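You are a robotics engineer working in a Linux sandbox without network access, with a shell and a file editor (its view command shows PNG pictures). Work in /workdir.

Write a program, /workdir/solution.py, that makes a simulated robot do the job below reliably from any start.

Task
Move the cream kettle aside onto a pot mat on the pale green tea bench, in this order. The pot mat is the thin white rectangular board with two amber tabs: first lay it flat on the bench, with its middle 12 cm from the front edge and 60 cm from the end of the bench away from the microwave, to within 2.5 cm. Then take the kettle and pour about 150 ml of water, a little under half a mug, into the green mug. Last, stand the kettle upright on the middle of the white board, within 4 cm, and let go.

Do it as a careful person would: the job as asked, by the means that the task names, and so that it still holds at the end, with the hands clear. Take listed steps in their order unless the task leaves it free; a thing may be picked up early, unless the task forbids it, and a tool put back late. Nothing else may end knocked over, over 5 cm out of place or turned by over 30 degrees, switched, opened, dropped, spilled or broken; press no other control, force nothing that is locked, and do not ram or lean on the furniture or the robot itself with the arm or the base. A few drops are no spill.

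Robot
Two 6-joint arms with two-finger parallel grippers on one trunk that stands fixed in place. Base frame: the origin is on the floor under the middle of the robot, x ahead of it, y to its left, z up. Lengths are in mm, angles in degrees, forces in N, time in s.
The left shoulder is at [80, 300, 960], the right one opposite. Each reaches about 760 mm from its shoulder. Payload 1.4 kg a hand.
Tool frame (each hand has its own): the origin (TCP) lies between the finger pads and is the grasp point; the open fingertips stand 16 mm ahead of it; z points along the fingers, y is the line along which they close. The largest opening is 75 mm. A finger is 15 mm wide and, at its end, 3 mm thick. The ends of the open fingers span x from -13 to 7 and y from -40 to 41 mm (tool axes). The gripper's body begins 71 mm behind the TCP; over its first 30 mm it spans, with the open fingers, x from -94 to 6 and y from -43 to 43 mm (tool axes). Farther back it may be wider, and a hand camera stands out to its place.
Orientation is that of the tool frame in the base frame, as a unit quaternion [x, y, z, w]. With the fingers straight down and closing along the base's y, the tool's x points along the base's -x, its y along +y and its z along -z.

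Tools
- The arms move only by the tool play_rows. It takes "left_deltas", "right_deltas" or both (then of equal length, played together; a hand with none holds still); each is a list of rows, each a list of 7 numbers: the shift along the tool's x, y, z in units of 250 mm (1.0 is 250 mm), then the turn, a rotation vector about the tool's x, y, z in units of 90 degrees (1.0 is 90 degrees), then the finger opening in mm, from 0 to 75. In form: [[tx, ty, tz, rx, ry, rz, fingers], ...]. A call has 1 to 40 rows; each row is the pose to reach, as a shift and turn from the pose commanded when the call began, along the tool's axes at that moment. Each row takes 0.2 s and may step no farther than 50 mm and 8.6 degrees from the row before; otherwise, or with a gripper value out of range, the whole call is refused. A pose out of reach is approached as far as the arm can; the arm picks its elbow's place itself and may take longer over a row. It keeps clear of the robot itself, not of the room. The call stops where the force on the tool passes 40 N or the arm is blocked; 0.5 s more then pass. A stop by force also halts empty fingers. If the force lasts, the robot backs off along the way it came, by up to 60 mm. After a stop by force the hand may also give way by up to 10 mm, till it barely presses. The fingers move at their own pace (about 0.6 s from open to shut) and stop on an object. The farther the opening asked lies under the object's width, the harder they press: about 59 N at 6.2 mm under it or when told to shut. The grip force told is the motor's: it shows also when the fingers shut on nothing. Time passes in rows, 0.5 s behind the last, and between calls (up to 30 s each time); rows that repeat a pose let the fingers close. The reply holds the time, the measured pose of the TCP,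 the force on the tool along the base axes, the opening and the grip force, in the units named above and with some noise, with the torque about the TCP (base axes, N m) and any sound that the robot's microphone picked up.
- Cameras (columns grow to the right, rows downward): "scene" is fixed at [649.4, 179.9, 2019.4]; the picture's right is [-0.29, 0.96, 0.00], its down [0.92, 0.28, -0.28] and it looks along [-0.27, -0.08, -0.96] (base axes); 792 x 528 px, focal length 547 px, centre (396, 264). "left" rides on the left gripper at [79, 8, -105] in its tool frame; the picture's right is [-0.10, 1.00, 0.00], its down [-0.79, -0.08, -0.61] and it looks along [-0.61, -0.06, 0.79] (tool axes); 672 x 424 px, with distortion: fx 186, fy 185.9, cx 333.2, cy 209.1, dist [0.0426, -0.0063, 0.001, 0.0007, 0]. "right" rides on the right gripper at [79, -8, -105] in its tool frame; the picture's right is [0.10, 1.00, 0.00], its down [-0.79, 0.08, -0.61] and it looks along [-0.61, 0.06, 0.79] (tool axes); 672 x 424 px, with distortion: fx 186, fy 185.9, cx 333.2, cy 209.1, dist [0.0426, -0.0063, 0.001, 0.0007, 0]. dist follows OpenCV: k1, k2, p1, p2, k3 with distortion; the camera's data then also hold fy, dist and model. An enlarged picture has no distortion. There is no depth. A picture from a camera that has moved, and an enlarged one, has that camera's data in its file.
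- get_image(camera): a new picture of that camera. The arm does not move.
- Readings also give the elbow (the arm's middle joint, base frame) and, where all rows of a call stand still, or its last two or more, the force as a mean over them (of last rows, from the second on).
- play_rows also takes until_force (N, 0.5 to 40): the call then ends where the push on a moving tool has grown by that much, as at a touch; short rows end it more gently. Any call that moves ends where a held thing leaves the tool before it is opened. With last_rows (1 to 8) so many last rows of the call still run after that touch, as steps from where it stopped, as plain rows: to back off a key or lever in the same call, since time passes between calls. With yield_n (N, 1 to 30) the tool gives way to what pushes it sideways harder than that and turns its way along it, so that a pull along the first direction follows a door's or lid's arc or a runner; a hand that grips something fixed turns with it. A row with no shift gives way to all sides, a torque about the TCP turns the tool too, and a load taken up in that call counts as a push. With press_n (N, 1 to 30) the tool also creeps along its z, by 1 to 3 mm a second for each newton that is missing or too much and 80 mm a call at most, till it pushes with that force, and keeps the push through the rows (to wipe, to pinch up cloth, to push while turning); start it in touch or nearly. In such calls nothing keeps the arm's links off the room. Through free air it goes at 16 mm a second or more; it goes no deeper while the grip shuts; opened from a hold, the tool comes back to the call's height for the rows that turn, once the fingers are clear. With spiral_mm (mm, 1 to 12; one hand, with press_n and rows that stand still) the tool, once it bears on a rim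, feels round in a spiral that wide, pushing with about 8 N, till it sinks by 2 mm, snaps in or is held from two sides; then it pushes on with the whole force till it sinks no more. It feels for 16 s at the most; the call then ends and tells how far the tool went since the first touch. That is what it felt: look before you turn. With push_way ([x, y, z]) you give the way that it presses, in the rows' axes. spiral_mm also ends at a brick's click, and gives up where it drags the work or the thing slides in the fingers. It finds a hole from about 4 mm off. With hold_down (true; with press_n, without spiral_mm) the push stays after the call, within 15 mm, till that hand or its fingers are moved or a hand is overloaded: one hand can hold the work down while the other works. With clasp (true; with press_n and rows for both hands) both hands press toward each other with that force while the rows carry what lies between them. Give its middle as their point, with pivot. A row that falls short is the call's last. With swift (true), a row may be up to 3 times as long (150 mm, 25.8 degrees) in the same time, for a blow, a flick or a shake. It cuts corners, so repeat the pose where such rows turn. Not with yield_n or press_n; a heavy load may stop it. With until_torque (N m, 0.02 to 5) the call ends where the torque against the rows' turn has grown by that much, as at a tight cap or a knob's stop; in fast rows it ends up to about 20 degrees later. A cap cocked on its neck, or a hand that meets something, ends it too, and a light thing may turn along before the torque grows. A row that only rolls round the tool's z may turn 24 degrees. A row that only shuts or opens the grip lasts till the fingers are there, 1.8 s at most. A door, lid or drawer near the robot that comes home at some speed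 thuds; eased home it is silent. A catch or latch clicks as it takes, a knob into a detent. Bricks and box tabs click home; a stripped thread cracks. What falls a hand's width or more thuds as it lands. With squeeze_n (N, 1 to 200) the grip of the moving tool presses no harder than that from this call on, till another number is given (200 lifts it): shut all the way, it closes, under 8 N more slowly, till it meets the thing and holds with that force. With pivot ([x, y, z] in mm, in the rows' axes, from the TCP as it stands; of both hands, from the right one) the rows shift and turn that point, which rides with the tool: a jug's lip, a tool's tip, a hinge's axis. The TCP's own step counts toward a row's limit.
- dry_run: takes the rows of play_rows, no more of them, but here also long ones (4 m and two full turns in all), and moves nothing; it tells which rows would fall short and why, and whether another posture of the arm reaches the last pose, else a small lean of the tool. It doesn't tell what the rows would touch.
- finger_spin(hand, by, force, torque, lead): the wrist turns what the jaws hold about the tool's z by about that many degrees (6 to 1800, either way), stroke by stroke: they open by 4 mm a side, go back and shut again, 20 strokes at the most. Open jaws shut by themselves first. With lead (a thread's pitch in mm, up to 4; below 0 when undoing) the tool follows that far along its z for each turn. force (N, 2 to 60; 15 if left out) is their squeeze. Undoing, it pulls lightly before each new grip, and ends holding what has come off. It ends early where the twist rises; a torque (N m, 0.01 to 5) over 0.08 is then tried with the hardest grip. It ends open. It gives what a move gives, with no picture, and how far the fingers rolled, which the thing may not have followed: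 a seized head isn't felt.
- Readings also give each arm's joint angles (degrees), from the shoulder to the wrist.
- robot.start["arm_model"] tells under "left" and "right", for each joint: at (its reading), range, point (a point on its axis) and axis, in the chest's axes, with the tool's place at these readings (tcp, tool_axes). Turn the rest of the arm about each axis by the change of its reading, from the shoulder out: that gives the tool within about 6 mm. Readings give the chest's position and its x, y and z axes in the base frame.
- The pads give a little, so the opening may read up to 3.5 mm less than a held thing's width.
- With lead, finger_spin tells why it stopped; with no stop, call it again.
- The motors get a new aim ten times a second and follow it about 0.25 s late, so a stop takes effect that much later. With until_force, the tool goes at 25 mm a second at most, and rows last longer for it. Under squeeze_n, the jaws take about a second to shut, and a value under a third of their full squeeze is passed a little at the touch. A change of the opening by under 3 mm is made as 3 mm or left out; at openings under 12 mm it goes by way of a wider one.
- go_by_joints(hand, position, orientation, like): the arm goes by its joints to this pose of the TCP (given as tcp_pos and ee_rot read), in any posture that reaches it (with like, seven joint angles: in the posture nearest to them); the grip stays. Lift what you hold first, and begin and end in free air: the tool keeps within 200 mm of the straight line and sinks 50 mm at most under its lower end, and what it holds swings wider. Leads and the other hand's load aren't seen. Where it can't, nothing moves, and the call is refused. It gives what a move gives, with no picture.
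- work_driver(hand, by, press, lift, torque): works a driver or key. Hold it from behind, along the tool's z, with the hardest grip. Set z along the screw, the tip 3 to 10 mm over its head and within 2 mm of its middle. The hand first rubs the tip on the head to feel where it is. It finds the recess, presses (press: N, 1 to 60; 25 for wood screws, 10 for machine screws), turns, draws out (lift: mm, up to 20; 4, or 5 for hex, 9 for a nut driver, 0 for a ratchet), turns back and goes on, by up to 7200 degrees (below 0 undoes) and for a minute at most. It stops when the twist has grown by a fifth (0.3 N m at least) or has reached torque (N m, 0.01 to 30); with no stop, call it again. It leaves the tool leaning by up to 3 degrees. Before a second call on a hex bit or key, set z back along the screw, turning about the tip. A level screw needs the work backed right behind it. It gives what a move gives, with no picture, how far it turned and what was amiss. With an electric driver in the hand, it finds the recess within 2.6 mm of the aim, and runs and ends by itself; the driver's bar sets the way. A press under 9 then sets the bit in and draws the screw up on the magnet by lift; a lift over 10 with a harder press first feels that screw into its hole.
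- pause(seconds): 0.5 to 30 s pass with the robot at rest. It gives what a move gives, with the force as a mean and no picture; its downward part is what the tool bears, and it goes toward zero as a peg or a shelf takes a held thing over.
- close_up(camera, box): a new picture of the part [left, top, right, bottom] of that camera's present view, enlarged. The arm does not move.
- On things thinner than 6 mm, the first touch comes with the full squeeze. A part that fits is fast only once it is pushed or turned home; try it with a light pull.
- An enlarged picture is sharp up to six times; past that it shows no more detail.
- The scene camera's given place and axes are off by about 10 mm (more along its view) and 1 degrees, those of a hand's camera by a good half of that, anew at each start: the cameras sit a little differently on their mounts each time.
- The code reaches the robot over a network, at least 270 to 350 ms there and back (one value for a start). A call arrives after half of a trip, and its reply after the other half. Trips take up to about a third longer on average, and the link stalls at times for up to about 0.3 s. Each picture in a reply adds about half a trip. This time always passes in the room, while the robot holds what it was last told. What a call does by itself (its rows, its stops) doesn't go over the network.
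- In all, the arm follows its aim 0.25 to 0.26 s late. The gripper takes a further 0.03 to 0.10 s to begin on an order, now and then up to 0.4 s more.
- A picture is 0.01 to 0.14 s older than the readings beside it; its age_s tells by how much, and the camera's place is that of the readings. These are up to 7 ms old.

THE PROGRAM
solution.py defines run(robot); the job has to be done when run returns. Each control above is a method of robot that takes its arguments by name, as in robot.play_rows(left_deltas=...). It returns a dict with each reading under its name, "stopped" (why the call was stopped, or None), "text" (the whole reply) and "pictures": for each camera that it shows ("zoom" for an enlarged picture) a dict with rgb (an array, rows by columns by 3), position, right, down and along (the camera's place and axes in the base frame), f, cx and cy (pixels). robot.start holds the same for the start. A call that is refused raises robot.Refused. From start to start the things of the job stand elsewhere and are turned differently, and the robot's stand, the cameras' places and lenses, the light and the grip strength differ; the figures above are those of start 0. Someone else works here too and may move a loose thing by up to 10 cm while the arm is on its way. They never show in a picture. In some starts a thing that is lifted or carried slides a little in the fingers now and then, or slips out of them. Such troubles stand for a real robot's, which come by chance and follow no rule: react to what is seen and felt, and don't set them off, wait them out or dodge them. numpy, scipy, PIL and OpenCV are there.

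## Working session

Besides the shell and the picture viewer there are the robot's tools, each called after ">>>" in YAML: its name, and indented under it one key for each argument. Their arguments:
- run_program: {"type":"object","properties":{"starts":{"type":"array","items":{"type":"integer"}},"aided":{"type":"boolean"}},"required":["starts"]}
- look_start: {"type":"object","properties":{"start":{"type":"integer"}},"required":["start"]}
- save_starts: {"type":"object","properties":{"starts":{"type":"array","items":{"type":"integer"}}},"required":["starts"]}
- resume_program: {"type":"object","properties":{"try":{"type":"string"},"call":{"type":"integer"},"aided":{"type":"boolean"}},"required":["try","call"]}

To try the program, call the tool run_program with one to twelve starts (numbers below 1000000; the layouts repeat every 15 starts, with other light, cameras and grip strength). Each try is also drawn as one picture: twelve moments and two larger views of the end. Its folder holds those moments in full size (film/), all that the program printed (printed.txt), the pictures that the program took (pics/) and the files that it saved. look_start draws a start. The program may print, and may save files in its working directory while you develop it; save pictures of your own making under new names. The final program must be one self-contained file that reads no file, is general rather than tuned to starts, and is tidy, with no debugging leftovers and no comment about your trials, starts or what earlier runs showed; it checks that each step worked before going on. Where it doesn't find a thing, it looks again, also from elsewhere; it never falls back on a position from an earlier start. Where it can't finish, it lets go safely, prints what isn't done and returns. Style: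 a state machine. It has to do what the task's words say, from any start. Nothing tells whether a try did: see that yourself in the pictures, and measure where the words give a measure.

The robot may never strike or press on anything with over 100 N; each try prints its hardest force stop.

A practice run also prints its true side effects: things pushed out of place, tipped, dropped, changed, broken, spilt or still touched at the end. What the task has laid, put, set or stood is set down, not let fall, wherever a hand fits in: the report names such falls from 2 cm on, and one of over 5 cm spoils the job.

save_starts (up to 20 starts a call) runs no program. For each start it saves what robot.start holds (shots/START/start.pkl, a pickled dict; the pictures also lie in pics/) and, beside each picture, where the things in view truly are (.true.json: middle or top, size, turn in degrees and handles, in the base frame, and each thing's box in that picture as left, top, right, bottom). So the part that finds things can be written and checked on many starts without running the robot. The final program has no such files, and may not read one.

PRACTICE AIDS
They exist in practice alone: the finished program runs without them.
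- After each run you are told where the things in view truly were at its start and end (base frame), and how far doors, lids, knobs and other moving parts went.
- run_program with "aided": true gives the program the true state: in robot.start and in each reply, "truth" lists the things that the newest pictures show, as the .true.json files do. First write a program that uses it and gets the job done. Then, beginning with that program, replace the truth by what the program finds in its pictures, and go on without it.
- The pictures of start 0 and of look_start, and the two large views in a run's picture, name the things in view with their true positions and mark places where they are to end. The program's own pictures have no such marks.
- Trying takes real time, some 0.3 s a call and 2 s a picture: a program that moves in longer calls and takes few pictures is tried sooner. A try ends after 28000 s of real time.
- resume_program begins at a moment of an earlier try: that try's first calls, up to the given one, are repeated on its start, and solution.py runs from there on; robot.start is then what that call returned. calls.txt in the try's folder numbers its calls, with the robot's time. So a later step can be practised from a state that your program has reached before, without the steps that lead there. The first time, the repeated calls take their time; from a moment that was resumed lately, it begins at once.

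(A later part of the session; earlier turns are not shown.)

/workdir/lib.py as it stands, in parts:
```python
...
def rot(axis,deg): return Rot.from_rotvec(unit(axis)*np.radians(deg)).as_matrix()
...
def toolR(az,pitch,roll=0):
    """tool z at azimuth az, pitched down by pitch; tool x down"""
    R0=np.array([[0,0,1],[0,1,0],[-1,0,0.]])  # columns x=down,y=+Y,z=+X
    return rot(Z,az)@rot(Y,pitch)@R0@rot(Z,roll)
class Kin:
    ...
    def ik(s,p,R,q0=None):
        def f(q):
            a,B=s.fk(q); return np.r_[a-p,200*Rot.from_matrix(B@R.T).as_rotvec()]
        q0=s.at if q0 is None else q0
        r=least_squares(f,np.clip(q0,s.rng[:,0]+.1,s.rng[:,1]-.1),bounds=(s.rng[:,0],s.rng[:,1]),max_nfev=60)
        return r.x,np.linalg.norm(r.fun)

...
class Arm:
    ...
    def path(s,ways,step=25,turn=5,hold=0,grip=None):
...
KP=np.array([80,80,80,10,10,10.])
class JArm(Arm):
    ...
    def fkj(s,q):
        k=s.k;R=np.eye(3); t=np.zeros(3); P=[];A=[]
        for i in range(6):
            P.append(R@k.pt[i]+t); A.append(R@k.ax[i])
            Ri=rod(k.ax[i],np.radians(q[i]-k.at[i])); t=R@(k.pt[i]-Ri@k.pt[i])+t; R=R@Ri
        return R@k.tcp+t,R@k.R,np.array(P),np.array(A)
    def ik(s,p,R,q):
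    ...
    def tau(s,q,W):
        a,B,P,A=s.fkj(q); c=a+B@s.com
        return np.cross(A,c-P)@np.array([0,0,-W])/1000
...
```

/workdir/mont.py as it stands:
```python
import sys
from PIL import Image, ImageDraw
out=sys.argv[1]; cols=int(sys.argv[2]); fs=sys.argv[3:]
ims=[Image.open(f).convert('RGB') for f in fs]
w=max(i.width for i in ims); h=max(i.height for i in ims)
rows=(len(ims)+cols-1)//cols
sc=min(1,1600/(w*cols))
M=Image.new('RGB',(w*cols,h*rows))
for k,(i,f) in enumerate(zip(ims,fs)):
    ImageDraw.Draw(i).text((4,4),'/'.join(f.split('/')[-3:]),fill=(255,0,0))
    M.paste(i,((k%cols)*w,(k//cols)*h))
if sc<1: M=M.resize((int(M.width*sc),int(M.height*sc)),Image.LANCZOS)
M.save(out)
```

```bash
cd /workdir; d=$(ls -d runs/* | tail -1); cat $d/printed.txt | tail -n +12 | cut -c1-330; python3 mont.py tmp/a.png 4 $d/pics/*zoom.png
```

```text
      kettle [473.0, 35.0, 1067.0] yaw -90.0 tilt 1 h [472.0, -58.0, 1083.0] lid [473.0, 65.0, 1168.0] [1.0, -0.01, 0.0] -0.0 {}
[45] t=26.0 p=[ 457.7   33.1 1124.7] err=[ -2.9  -1.8 -42.1] dR=[ 6.6  5.8 -0.3] F=[-2.0, 0.9, -4.9] M=[-0.18, -0.06, 0.02] gap=22.8 gf=58.0
      q=[ 43.4  -2.6 112.2  -7.7 129.6  50.8] |p-pc|=0 q-qc=[ 0.5  6.1  5.3 21.7 -0.3 -1.2] tau=[0.15, 1.71, 2.31, 1.03, -0.03, -0.0] tau1N=[0.0, 0.412, 0.424, 0.173, -0.021, 0.014] ['stops so far: 1', 'stopped in row 20 (left hand): the arm was blocked; the commanded pose is now the measured one']
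    {'name': 'mug', 'centre': [447.0, 234.0, 947.0], 'size': [116.0, 78.0, 95.0], 'yaw': 135.0, 'tilt': 0, 'foot_top_z': [900.0, 995.0], 'handles': [[409.0, 271.0, 955.0]]} []
      kettle [450.0, 74.0, 1042.0] yaw -87.0 tilt 39 h [455.0, 11.0, 1113.0] lid [456.0, 160.0, 1102.0] [1.0, -0.01, -0.07] -0.0 {}
[48] t=30.3 p=[ 456.    51.9 1127.5] err=[ -4.6  11.8 -41.6] dR=[6.8 4.6 1.6] F=[1.1, -0.9, -6.8] M=[0.59, 0.64, 0.1] gap=22.4 gf=58.8
      q=[ 42.   -5.6 116.1 -10.5 130.1  52.3] |p-pc|=0 q-qc=[-0.   4.2  8.3 19.8  1.3 -3.2] tau=[-0.02, 4.1, 3.9, 2.24, -0.1, -0.74] tau1N=[0.0, 0.406, 0.432, 0.181, -0.018, 0.007] ['stops so far: 2', 'stopped in row 12 (left hand): the arm was blocked; the commanded pose is now the measured one']
    {'name': 'mug', 'centre': [447.0, 234.0, 947.0], 'size': [116.0, 78.0, 95.0], 'yaw': 135.0, 'tilt': 0, 'foot_top_z': [900.0, 995.0], 'handles': [[409.0, 271.0, 955.0]]} []
      kettle [448.0, 90.0, 1043.0] yaw -86.0 tilt 42 h [453.0, 30.0, 1116.0] lid [450.0, 178.0, 1100.0] [1.0, 0.02, -0.06] -0.0 {}
[51] t=34.7 p=[ 453.2   65.5 1140.8] err=[ -7.4  19.8 -29.9] dR=[5.1 3.  2.8] F=[-2.0, -0.2, -12.6] M=[-0.44, -0.13, 0.03] gap=22.8 gf=57.9
      q=[ 40.7  -8.6 118.3 -12.3 129.8  55.1] |p-pc|=0 q-qc=[-0.3  2.3  9.3 19.1  2.2 -3.8] tau=[0.52, 4.8, 5.66, 2.46, -0.24, 0.01] tau1N=[0.0, 0.407, 0.446, 0.195, -0.012, -0.006] ['stops so far: 3', 'stopped in row 12 (left hand): the arm was blocked; the commanded pose is now the measured one']
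    {'name': 'mug', 'centre': [447.0, 234.0, 947.0], 'size': [116.0, 78.0, 95.0], 'yaw': 135.0, 'tilt': 0, 'foot_top_z': [900.0, 995.0], 'handles': [[409.0, 271.0, 955.0]]} []
      kettle [444.0, 94.0, 1043.0] yaw -84.0 tilt 45 h [451.0, 38.0, 1120.0] lid [446.0, 185.0, 1095.0] [1.0, 0.03, -0.07] -0.0 {}
[54] t=39.1 p=[ 455.    70.8 1158. ] err=[ -5.6  18.9 -13.7] dR=[3.8 1.5 2.9] F=[0.8, -1.6, -11.0] M=[-0.31, -0.18, 0.0] gap=22.8 gf=58.4
      q=[ 39.5  -9.9 117.9 -13.  128.6  57.9] |p-pc|=0 q-qc=[-0.4  2.1  7.6 19.5  2.3 -4.4] tau=[0.45, 4.72, 4.8, 2.06, -0.32, -0.05] tau1N=[0.0, 0.416, 0.461, 0.21, -0.007, -0.018] ['stops so far: 4', 'stopped in row 12 (left hand): the arm was blocked; the commanded pose is now the measured one']
    {'name': 'mug', 'centre': [447.0, 235.0, 947.0], 'size': [116.0, 78.0, 95.0], 'yaw': 136.0, 'tilt': 0, 'foot_top_z': [900.0, 995.0], 'handles': [[409.0, 273.0, 955.0]]} []
      kettle [445.0, 91.0, 1045.0] yaw -84.0 tilt 49 h [452.0, 41.0, 1125.0] lid [447.0, 186.0, 1090.0] [1.0, 0.02, -0.08] -0.0 {}
[57] t=43.7 p=[ 454.7   80.5 1141.2] err=[ -5.9  22.  -32.4] dR=[4.6 3.4 3.1] F=[-1.2, -4.1, -8.7] M=[0.33, -0.26, 0.13] gap=22.8 gf=58.6
      q=[ 37.9 -10.9 121.1 -13.  127.1  61.3] |p-pc|=0 q-qc=[-0.9  2.2  9.7 20.4  2.2 -4.4] tau=[1.75, 3.99, 4.02, 1.88, -0.62, -0.54] tau1N=[0.0, 0.411, 0.461, 0.211, -0.009, -0.024] ['stops so far: 5', 'stopped in row 13 (left hand): the arm was blocked; the commanded pose is now the measured one']
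    {'name': 'mug', 'centre': [448.0, 240.0, 947.0], 'size': [116.0, 78.0, 95.0], 'yaw': 137.0, 'tilt': 0, 'foot_top_z': [900.0, 995.0], 'handles': [[409.0, 276.0, 955.0]]} []
      kettle [443.0, 95.0, 1044.0] yaw -83.0 tilt 53 h [451.0, 50.0, 1127.0] lid [445.0, 192.0, 1083.0] [1.0, 0.02, -0.08] -0.0 {}
[60] t=48.0 p=[ 449.4   91.9 1178.3] err=[-11.2  26.3  -3.5] dR=[ 2.  -1.1  3.7] F=[0.2, -1.1, -11.0] M=[-0.1, -0.24, 0.02] gap=22.8 gf=57.5
      q=[ 36.9 -14.5 121.1 -15.3 126.6  63. ] |p-pc|=0 q-qc=[-0.6 -0.1  9.9 17.6  3.1 -6.2] tau=[0.37, 4.51, 5.02, 2.26, -0.17, -0.31] tau1N=[0.0, 0.418, 0.484, 0.232, -0.002, -0.038] ['stops so far: 6', 'stopped in row 12 (left hand): the arm was blocked; the commanded pose is now the measured one']
    {'name': 'mug', 'centre': [448.0, 240.0, 947.0], 'size': [116.0, 78.0, 95.0], 'yaw': 137.0, 'tilt': 0, 'foot_top_z': [900.0, 995.0], 'handles': [[409.0, 276.0, 955.0]]} []
      kettle [438.0, 101.0, 1058.0] yaw -82.0 tilt 55 h [447.0, 60.0, 1143.0] lid [444.0, 200.0, 1092.0] [0.99, -0.02, -0.12] -0.0 {}
[63] t=52.4 p=[ 455.8   99.5 1164.3] err=[ -4.8  26.5 -25.3] dR=[3.4 2.6 3.8] F=[0.4, -1.4, -11.1] M=[-0.04, -0.32, -0.01] gap=22.8 gf=58.1
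      q=[ 34.6 -14.  120.7 -11.3 124.3  67.1] |p-pc|=0 q-qc=[-1.6  1.6  9.7 21.1  2.2 -5.5] tau=[0.48, 4.6, 5.02, 2.24, -0.27, -0.37] tau1N=[0.0, 0.417, 0.481, 0.229, -0.005, -0.043] ['stops so far: 7', 'stopped in row 12 (left hand): the arm was blocked; the commanded pose is now the measured one']
    {'name': 'mug', 'centre': [448.0, 240.0, 947.0], 'size': [116.0, 78.0, 95.0], 'yaw': 137.0, 'tilt': 0, 'foot_top_z': [900.0, 995.0], 'handles': [[409.0, 276.0, 955.0]]} []
      kettle [440.0, 103.0, 1058.0] yaw -78.0 tilt 59 h [451.0, 67.0, 1145.0] lid [447.0, 203.0, 1086.0] [0.99, -0.02, -0.14] -0.0 {}
[66] t=57.0 p=[ 451.6  110.6 1195.4] err=[-9.  29.7 -1.6] dR=[ 0.4 -1.3  3.8] F=[0.4, -2.3, -11.4] M=[0.04, -0.62, 0.0] gap=22.8 gf=57.8
      q=[ 33.1 -16.9 120.9 -13.7 122.6  69.9] |p-pc|=0 q-qc=[-1.6 -0.2 10.  18.2  2.1 -6.1] tau=[0.82, 4.57, 5.04, 2.17, -0.37, -0.48] tau1N=[0.0, 0.424, 0.501, 0.249, -0.0, -0.058] ['stops so far: 8', 'stopped in row 13 (left hand): the arm was blocked; the commanded pose is now the measured one']
    {'name': 'mug', 'centre': [448.0, 240.0, 947.0], 'size': [116.0, 78.0, 95.0], 'yaw': 137.0, 'tilt': 0, 'foot_top_z': [900.0, 995.0], 'handles': [[409.0, 276.0, 955.0]]} []
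      kettle [425.0, 109.0, 1090.0] yaw -85.0 tilt 67 h [436.0, 77.0, 1179.0] lid [470.0, 202.0, 1105.0] [0.89, -0.38, -0.24] -0.0 {}
[69] t=61.1 p=[ 451.9  114.3 1223.7] err=[-8.7 25.1 19.7] dR=[-1.3 -3.7  3.2] F=[0.6, -2.2, -9.6] M=[0.05, -0.68, -0.03] gap=22.8 gf=58.3
      q=[ 31.8 -17.5 118.4 -13.8 120.6  73.1] |p-pc|=0 q-qc=[-1.4  0.4  7.5 17.7  1.7 -6.3] tau=[0.78, 3.84, 4.18, 1.74, -0.36, -0.45] tau1N=[0.0, 0.435, 0.514, 0.262, 0.001, -0.071] ['stops so far: 9', 'stopped in row 11 (left hand): the arm was blocked; the commanded pose is now the measured one']
    {'name': 'mug', 'centre': [448.0, 240.0, 947.0], 'size': [116.0, 78.0, 95.0], 'yaw': 137.0, 'tilt': 0, 'foot_top_z': [900.0, 995.0], 'handles': [[409.0, 276.0, 955.0]]} []
      kettle [426.0, 108.0, 1111.0] yaw -87.0 tilt 70 h [435.0, 81.0, 1201.0] lid [477.0, 198.0, 1120.0] [0.86, -0.46, -0.23] -0.0 {}
[72] t=65.5 p=[ 452.1  116.9 1228.3] err=[-8.5 19.1 17.7] dR=[-2.1 -4.3  2.5] F=[0.6, -1.7, -10.2] M=[0.21, -0.69, -0.03] gap=22.8 gf=57.8
      q=[ 30.6 -18.  119.2 -15.  118.7  76.4] |p-pc|=0 q-qc=[-1.   1.   8.3 16.1  1.5 -6.5] tau=[0.59, 4.08, 4.56, 1.97, -0.29, -0.66] tau1N=[0.0, 0.439, 0.521, 0.269, 0.001, -0.079] ['stops so far: 10', 'stopped in row 12 (left hand): the arm was blocked; the commanded pose is now the measured one']
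    {'name': 'mug', 'centre': [448.0, 240.0, 947.0], 'size': [116.0, 78.0, 95.0], 'yaw': 137.0, 'tilt': 0, 'foot_top_z': [900.0, 995.0], 'handles': [[409.0, 276.0, 955.0]]} []
      kettle [426.0, 106.0, 1106.0] yaw -86.0 tilt 72 h [437.0, 83.0, 1197.0] lid [480.0, 196.0, 1110.0] [0.85, -0.49, -0.22] -0.0 {}
[75] t=69.9 p=[ 458.   129.5 1204.7] err=[ -2.6  22.8 -12. ] dR=[-0.6  0.2  2.8] F=[0.3, -2.7, -10.4] M=[0.25, -0.73, -0.09] gap=22.8 gf=58.4
      q=[ 27.7 -18.3 120.8 -11.5 116.1  80.4] |p-pc|=0 q-qc=[-2.2  1.7  9.8 19.2  0.7 -5.9] tau=[1.11, 4.12, 4.6, 1.97, -0.52, -0.7] tau1N=[0.0, 0.432, 0.515, 0.262, 0.0, -0.084] ['stops so far: 11', 'stopped in row 12 (left hand): the arm was blocked; the commanded pose is now the measured one']
    {'name': 'mug', 'centre': [448.0, 240.0, 947.0], 'size': [116.0, 78.0, 95.0], 'yaw': 137.0, 'tilt': 0, 'foot_top_z': [900.0, 995.0], 'handles': [[409.0, 276.0, 955.0]]} []
      kettle [426.0, 114.0, 1105.0] yaw -81.0 tilt 76 h [439.0, 97.0, 1198.0] lid [479.0, 204.0, 1103.0] [0.84, -0.5, -0.21] -0.0 {}
[78] t=74.2 p=[ 441.8  143.3 1250.8] err=[-18.8  27.4  28.5] dR=[-5.1 -6.7  2.6] F=[0.3, -1.5, -9.8] M=[0.14, -0.87, -0.05] gap=22.8 gf=58.1
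      q=[ 26.3 -22.7 121.5 -16.  114.5  84.1] |p-pc|=0 q-qc=[-1.8 -1.7 10.3 14.4  0.9 -5.6] tau=[0.58, 3.39, 4.16, 1.68, -0.31, -0.58] tau1N=[0.0, 0.432, 0.534, 0.282, -0.002, -0.099] ['stops so far: 12', 'stopped in row 12 (left hand): the arm was blocked; the commanded pose is now the measured one']
    {'name': 'mug', 'centre': [448.0, 240.0, 947.0], 'size': [116.0, 78.0, 95.0], 'yaw': 137.0, 'tilt': 0, 'foot_top_z': [900.0, 995.0], 'handles': [[409.0, 276.0, 955.0]]} []
      kettle [408.0, 129.0, 1143.0] yaw -86.0 tilt 79 h [421.0, 113.0, 1236.0] lid [478.0, 207.0, 1136.0] [0.72, -0.66, -0.21] -0.0 {}
[81] t=78.6 p=[ 444.9  145.8 1270.3] err=[-15.7  20.3  42.9] dR=[-5.5 -7.5  1.4] F=[0.5, -1.2, -9.6] M=[0.28, -0.81, -0.08] gap=22.8 gf=57.9
      q=[ 24.7 -21.9 118.1 -14.2 111.7  87.4] |p-pc|=0 q-qc=[-1.6  0.1  6.7 16.  -0.  -5.7] tau=[0.46, 3.46, 4.17, 1.74, -0.3, -0.73] tau1N=[0.0, 0.436, 0.535, 0.284, -0.004, -0.106] ['stops so far: 13', 'stopped in row 12 (left hand): the arm was blocked; the commanded pose is now the measured one']
    {'name': 'mug', 'centre': [448.0, 240.0, 947.0], 'size': [116.0, 78.0, 95.0], 'yaw': 137.0, 'tilt': 0, 'foot_top_z': [900.0, 995.0], 'handles': [[409.0, 276.0, 955.0]]} []
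      kettle [413.0, 127.0, 1159.0] yaw -87.0 tilt 81 h [425.0, 115.0, 1252.0] lid [484.0, 202.0, 1147.0] [0.71, -0.69, -0.17] -0.0 {}
[84] t=83.0 p=[ 451.3  151.7 1267.9] err=[-9.3 16.5 35.9] dR=[-5.9 -7.6  1.1] F=[-0.4, 0.2, -10.2] M=[0.31, -0.86, -0.07] gap=22.8 gf=58.2
      q=[ 22.6 -21.2 119.2 -16.3 109.3  90.8] |p-pc|=0 q-qc=[-1.7  1.7  7.5 13.7 -0.5 -5.7] tau=[0.05, 3.25, 4.34, 1.79, -0.13, -0.78] tau1N=[0.0, 0.44, 0.536, 0.285, -0.007, -0.112] ['stops so far: 14', 'stopped in row 12 (left hand): the arm was blocked; the commanded pose is now the measured one']
    {'name': 'mug', 'centre': [448.0, 240.0, 947.0], 'size': [116.0, 78.0, 95.0], 'yaw': 137.0, 'tilt': 0, 'foot_top_z': [900.0, 995.0], 'handles': [[409.0, 276.0, 955.0]]} []
      kettle [420.0, 128.0, 1157.0] yaw -87.0 tilt 83 h [432.0, 121.0, 1251.0] lid [492.0, 202.0, 1141.0] [0.7, -0.7, -0.14] -0.0 {}
[87] t=87.2 p=[ 448.9  160.  1263.6] err=[-11.7  14.7  27.5] dR=[-5.3 -6.   1.1] F=[1.2, -1.9, -9.9] M=[0.27, -0.86, -0.12] gap=22.8 gf=58.0
      q=[ 21.  -22.6 120.1 -14.4 107.8  94. ] |p-pc|=0 q-qc=[-1.3  1.1  8.  15.4  0.  -5.9] tau=[0.69, 3.73, 4.3, 1.76, -0.42, -0.75] tau1N=[0.0, 0.432, 0.534, 0.283, -0.007, -0.117] ['stops so far: 15', 'stopped in row 11 (left hand): the arm was blocked; the commanded pose is now the measured one']
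    {'name': 'mug', 'centre': [448.0, 240.0, 947.0], 'size': [116.0, 78.0, 95.0], 'yaw': 137.0, 'tilt': 0, 'foot_top_z': [900.0, 995.0], 'handles': [[409.0, 276.0, 955.0]]} []
      kettle [413.0, 134.0, 1169.0] yaw -91.0 tilt 85 h [424.0, 132.0, 1263.0] lid [487.0, 206.0, 1151.0] [0.68, -0.72, -0.09] -0.0 {}
[0] t=94.7 p=[ 466.2  -32.4 1236.9] err=[  5.6   3.7 172. ] dR=[-10.8 -18.5   5.7] F=[-2.4, 4.6, -13.0] M=[-0.9, 0.09, 0.01] gap=22.8 gf=58.1
      q=[ 55.3  16.3  89.1 -42.1 148.9  -7.2] |p-pc|=97 q-qc=[  1.    3.5 -13.4 -10.9   3.2  -8.9] tau=[-1.08, 4.19, 4.53, 1.21, 1.84, 0.5] tau1N=[0.0, 0.412, 0.337, 0.085, 0.096, 0.082] ['stops so far: 15']
    {'name': 'mug', 'centre': [448.0, 240.0, 947.0], 'size': [116.0, 78.0, 95.0], 'yaw': 137.0, 'tilt': 0, 'foot_top_z': [900.0, 995.0], 'handles': [[409.0, 276.0, 955.0]]} []
      kettle [464.0, 42.0, 1172.0] yaw -93.0 tilt 15 h [461.0, -45.0, 1209.0] lid [477.0, 92.0, 1262.0] [0.99, -0.07, -0.1] -0.0 {}
```

View /workdir/tmp/a.png

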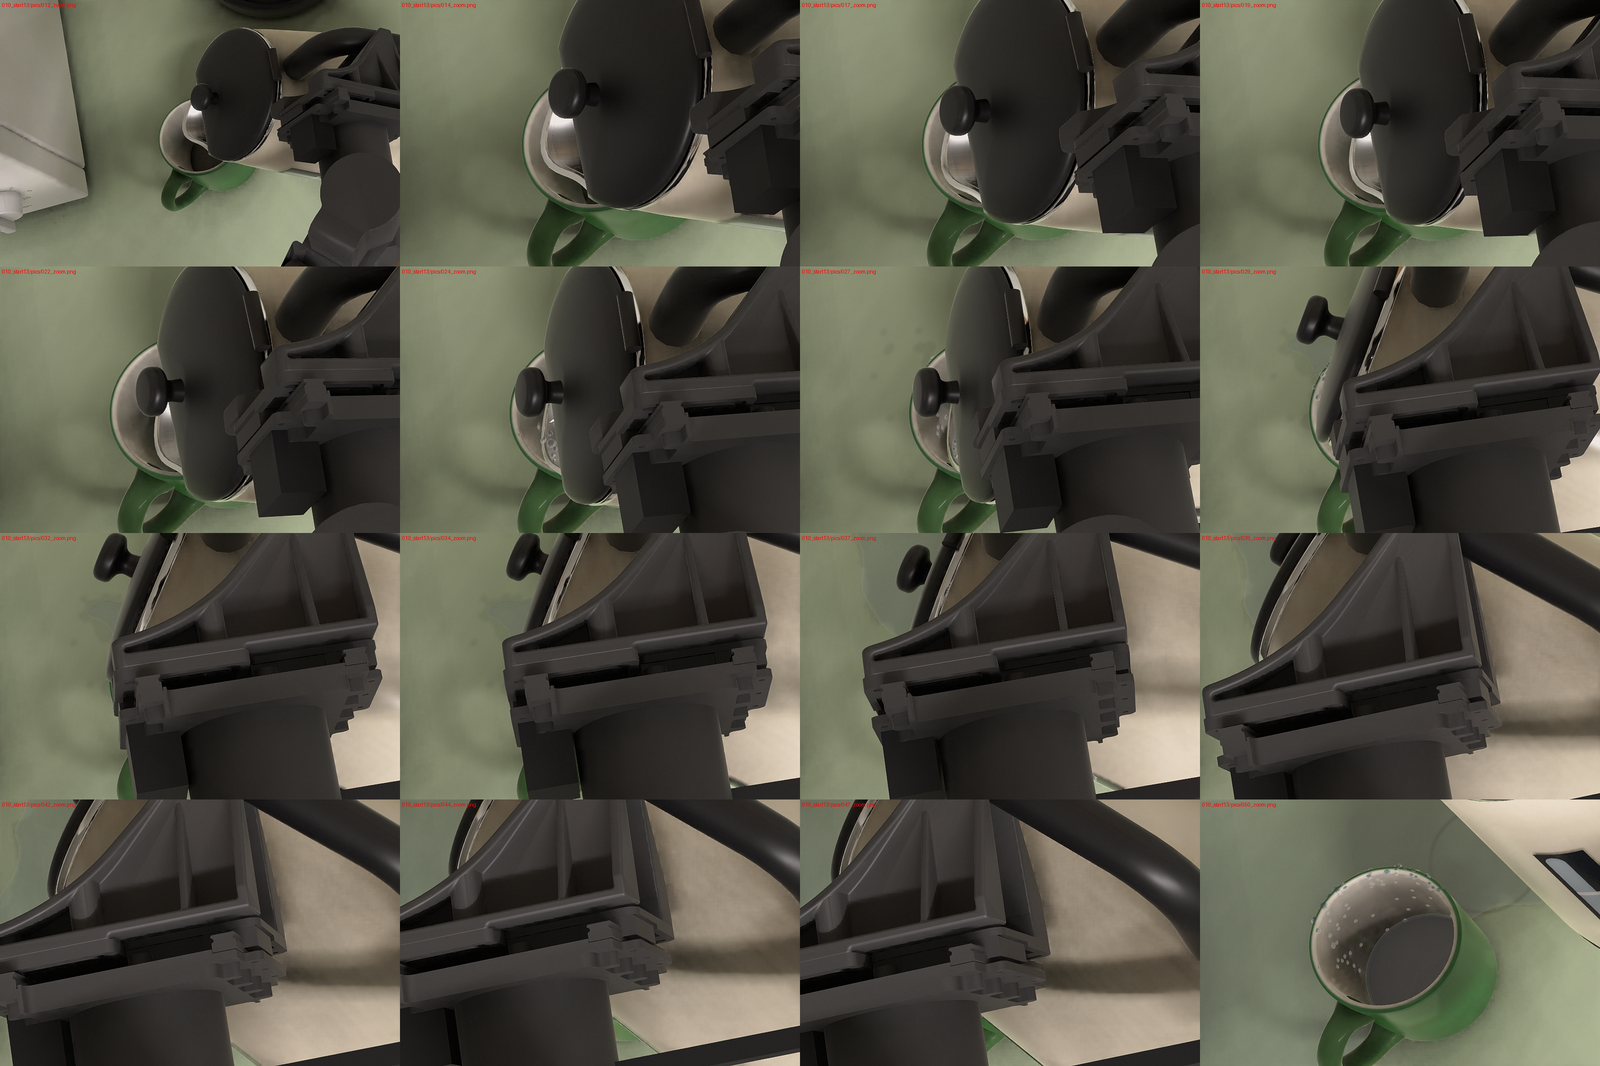

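```bash
cd /workdir; d=runs/010_start13; python3 mont.py tmp/a.png 2 $d/pics/024_zoom.png $d/pics/027_zoom.png $d/pics/029_zoom.png $d/pics/050_zoom.png
cat > tmp/sag.py <<'EOF'
import sys; sys.path.insert(0,'/workdir')
from lib import *
import pickle
class Rb: pass
rb=Rb(); rb.start=pickle.load(open('shots/13/start.pkl','rb'))
L=JArm(rb,'left')
Rg=toolR(0,5,-4); g=np.array([0,-124,125.])
L.com=Rg.T@(np.array([0,5,55])-g)
sp=np.array([0,78,194.])
for mug in ((447,234),(474,459),(401,304),(478,182),(435,381),(410,287),(494,305),(445,179)):
    print('mug',mug)
    for psi in (-90,-75,-60,-45,-30,0,20,35,50):
        out=[]; q=np.array([0,0,110,0,90+psi*.7,30.])
        for th in (0,20,40,55,65,75):
            Rk=rot(Z,psi)@rot(X,-th); z=max(1030,925+190*np.cos(np.radians(th)))
            S=np.array([*mug,z])-rot(Z,psi)@Y*max(10,60-th*1.2); K=S-Rk@sp
            p,R=K+Rk@g,Rk@Rg
            q,e=L.ik(p,R,q); q,e=L.ik(p,R,q)
            qc=q-np.degrees(L.tau(q,14)/KP)
            d=np.linalg.norm(L.fkj(qc)[0]-p)
            out.append(f'{d:4.0f}' if e<2 else '   x')
            if th==65: q65=q
        print('  ',psi,' '.join(out),q65.round())
EOF
python3 tmp/sag.py
```

```text
mug (447, 234)
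   -90    x    x    x    x    x    x [ -19.   67.   19.   87.   22. -102.]
   -75   67    x    x    x    x    x [-14.  22.  42.  87.   4. -70.]
   -60  142  111   69   51   43   38 [ -6. -29. 127.  -2.  20.  63.]
   -45  123  136  125  102   86   72 [  7. -33. 130.  -4.  48.  67.]
   -30   94  120  142  143  135  122 [ 21. -31. 130.  -6.  77.  69.]
   0   66   88  120  144  159  170 [ 37. -14. 119. -13. 122.  70.]
   20   62   77  102  124  140  155 [ 39.   0. 106. -13. 144.  72.]
   35   67   74   91  109  122  135 [ 38.  11.  94.  -9. 158.  74.]
   50    x    x   86   97  106  115 [ 35.  22.  77.   3. 171.  82.]
mug (474, 459)
   -90    x    x    x    x    x    x [ -46.   93.   19.   87.   50. -108.]
   -75    x    x    x    x    x    x [ -47.   85.   19.   87.   35. -105.]
   -60    x    x    x    x    x    x [-46.  73.  19.  87.  18. -99.]
   -45   71   53   54    x    x    x [-41.  13.  75.  87.   3. -36.]
   -30  142  110   74   57   49   45 [-34. -17. 121.  -8.  22.  64.]
   0  115  136  148  145  137  125 [-12. -19. 123. -12.  73.  68.]
   20   90  114  143  160  169  172 [ -1. -11. 117. -14. 104.  70.]
   35   79  101  130  153  167  179 [  3.  -1. 108. -15. 124.  70.]
   50   74   91  117  139  155  169 [  5.  10.  96. -13. 140.  72.]
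mug (401, 304)
   -90    x    x    x    x    x    x [ -36.   72.   19.   87.   39. -106.]
   -75    x    x    x    x    x    x [ -35.   58.   19.   87.   23. -102.]
   -60   59   47    x    x    x    x [-28.  -0.  85.  87.   3. -63.]
   -45  114  127   84   56   44   36 [-16. -43. 133.   5.  24.  64.]
   -30   84  113  132  117   98   78 [  2. -46. 135.   4.  57.  68.]
   0   55   79  114  139  153  161 [ 29. -32. 130.  -6. 115.  70.]
   20   50   67   95  119  136  153 [ 34. -17. 121. -11. 139.  72.]
   35   53   63   83  104  119  133 [ 33.  -6. 112. -11. 153.  73.]
   50   68   67   76   91  102  113 [ 31.   5. 100.  -6. 166.  77.]
mug (478, 182)
   -90    x    x    x    x    x    x [ -8.  62.  19.  87.  10. -89.]
   -75  106   72   47   39   38   36 [ -2. -15. 116.   3.   8.  55.]
   -60  149  132   98   76   64   56 [  7. -22. 124.  -9.  32.  66.]
   -45  127  141  139  125  111   98 [ 19. -23. 125. -10.  59.  68.]
   -30  102  126  148  154  152  144 [ 29. -19. 123. -12.  85.  69.]
   0   75   97  126  149  164  177 [ 41.  -2. 109. -14. 126.  71.]
   20   72   86  108  130  145  158 [ 42.  13.  92. -11. 147.  72.]
   35    x    x   97  115  127  138 [ 41.  24.  76.  -4. 161.  75.]
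   50    x    x    x  103  111  119 [ 38.  39.  50.  19. 173.  87.]
mug (435, 381)
   -90    x    x    x    x    x    x [ -42.   83.   19.   87.   46. -107.]
   -75    x    x    x    x    x    x [ -42.   73.   19.   87.   31. -105.]
   -60    x    x    x    x    x    x [-40.  54.  19.  87.  12. -94.]
   -45  113   72   43   35   34   32 [-33. -27. 123.   9.   8.  53.]
   -30  134  134  102   76   62   51 [-21. -34. 130.  -3.  34.  66.]
   0   80  107  137  150  152  145 [  6. -30. 129.  -7.  92.  69.]
   20   64   87  119  143  158  169 [ 16. -17. 122. -12. 121.  70.]
   35   60   78  105  128  145  160 [ 18.  -6. 113. -13. 138.  71.]
   50   62   73   93  113  128  141 [ 17.   5. 102. -12. 153.  73.]
mug (410, 287)
   -90    x    x    x    x    x    x [ -32.   70.   19.   87.   35. -106.]
   -75    x    x    x    x    x    x [-30.  55.  19.  87.  17. -99.]
   -60  102   58   36   37   41    x [-23. -29. 119.  38.   3.  31.]
   -45  115  130   98   69   54   43 [-10. -42. 133.   3.  31.  66.]
   -30   85  114  135  126  109   90 [  8. -43. 134.   1.  63.  68.]
   0   57   80  114  139  154  163 [ 32. -28. 128.  -8. 117.  70.]
   20   52   69   95  119  136  152 [ 35. -13. 118. -12. 141.  72.]
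   35   56   65   84  104  118  132 [ 35.  -2. 108. -11. 155.  74.]
   50   74   71   77   91  102  112 [ 32.   8.  96.  -5. 167.  79.]
mug (494, 305)
   -90    x    x    x    x    x    x [ -27.   81.   19.   87.   30. -104.]
   -75    x    x    x    x    x    x [-25.  65.  19.  87.  12. -93.]
   -60   98   66   44   39   39   38 [-20. -14. 114.   9.   6.  50.]
   -45  149  128   93   71   60   52 [-11. -21. 124.  -8.  30.  65.]
   -30  129  142  136  120  107   93 [  1. -23. 126. -10.  56.  68.]
   0   86  111  141  159  167  171 [ 20. -12. 118. -14. 105.  70.]
   20   74   94  123  146  161  175 [ 25.   1. 106. -14. 130.  71.]
   35   72   86  109  131  146  160 [ 26.  12.  94. -12. 146.  72.]
   50    x    x   98  116  129  140 [ 24.  23.  78.  -5. 160.  75.]
mug (445, 179)
   -90    x    x    x    x    x    x [ -8.  56.  19.  87.  11. -91.]
   -75  112   75   46   37   35   33 [ -2. -22. 122.   5.   9.  55.]
   -60  142  134  102   77   64   54 [  9. -29. 128.  -5.  34.  66.]
   -45  112  132  139  128  114   99 [ 22. -30. 129.  -7.  63.  68.]
   -30   88  114  142  152  152  146 [ 34. -25. 127.  -9.  89.  69.]
   0   66   86  115  139  155  169 [ 45.  -6. 113. -14. 131.  71.]
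   20   65   78   99  119  134  148 [ 46.   8.  98. -12. 151.  73.]
   35    x    x   89  105  117  127 [ 44.  19.  83.  -5. 164.  77.]
   50    x    x    x   99  104  109 [ 41.  34.  55.  31. 176.  99.]
```

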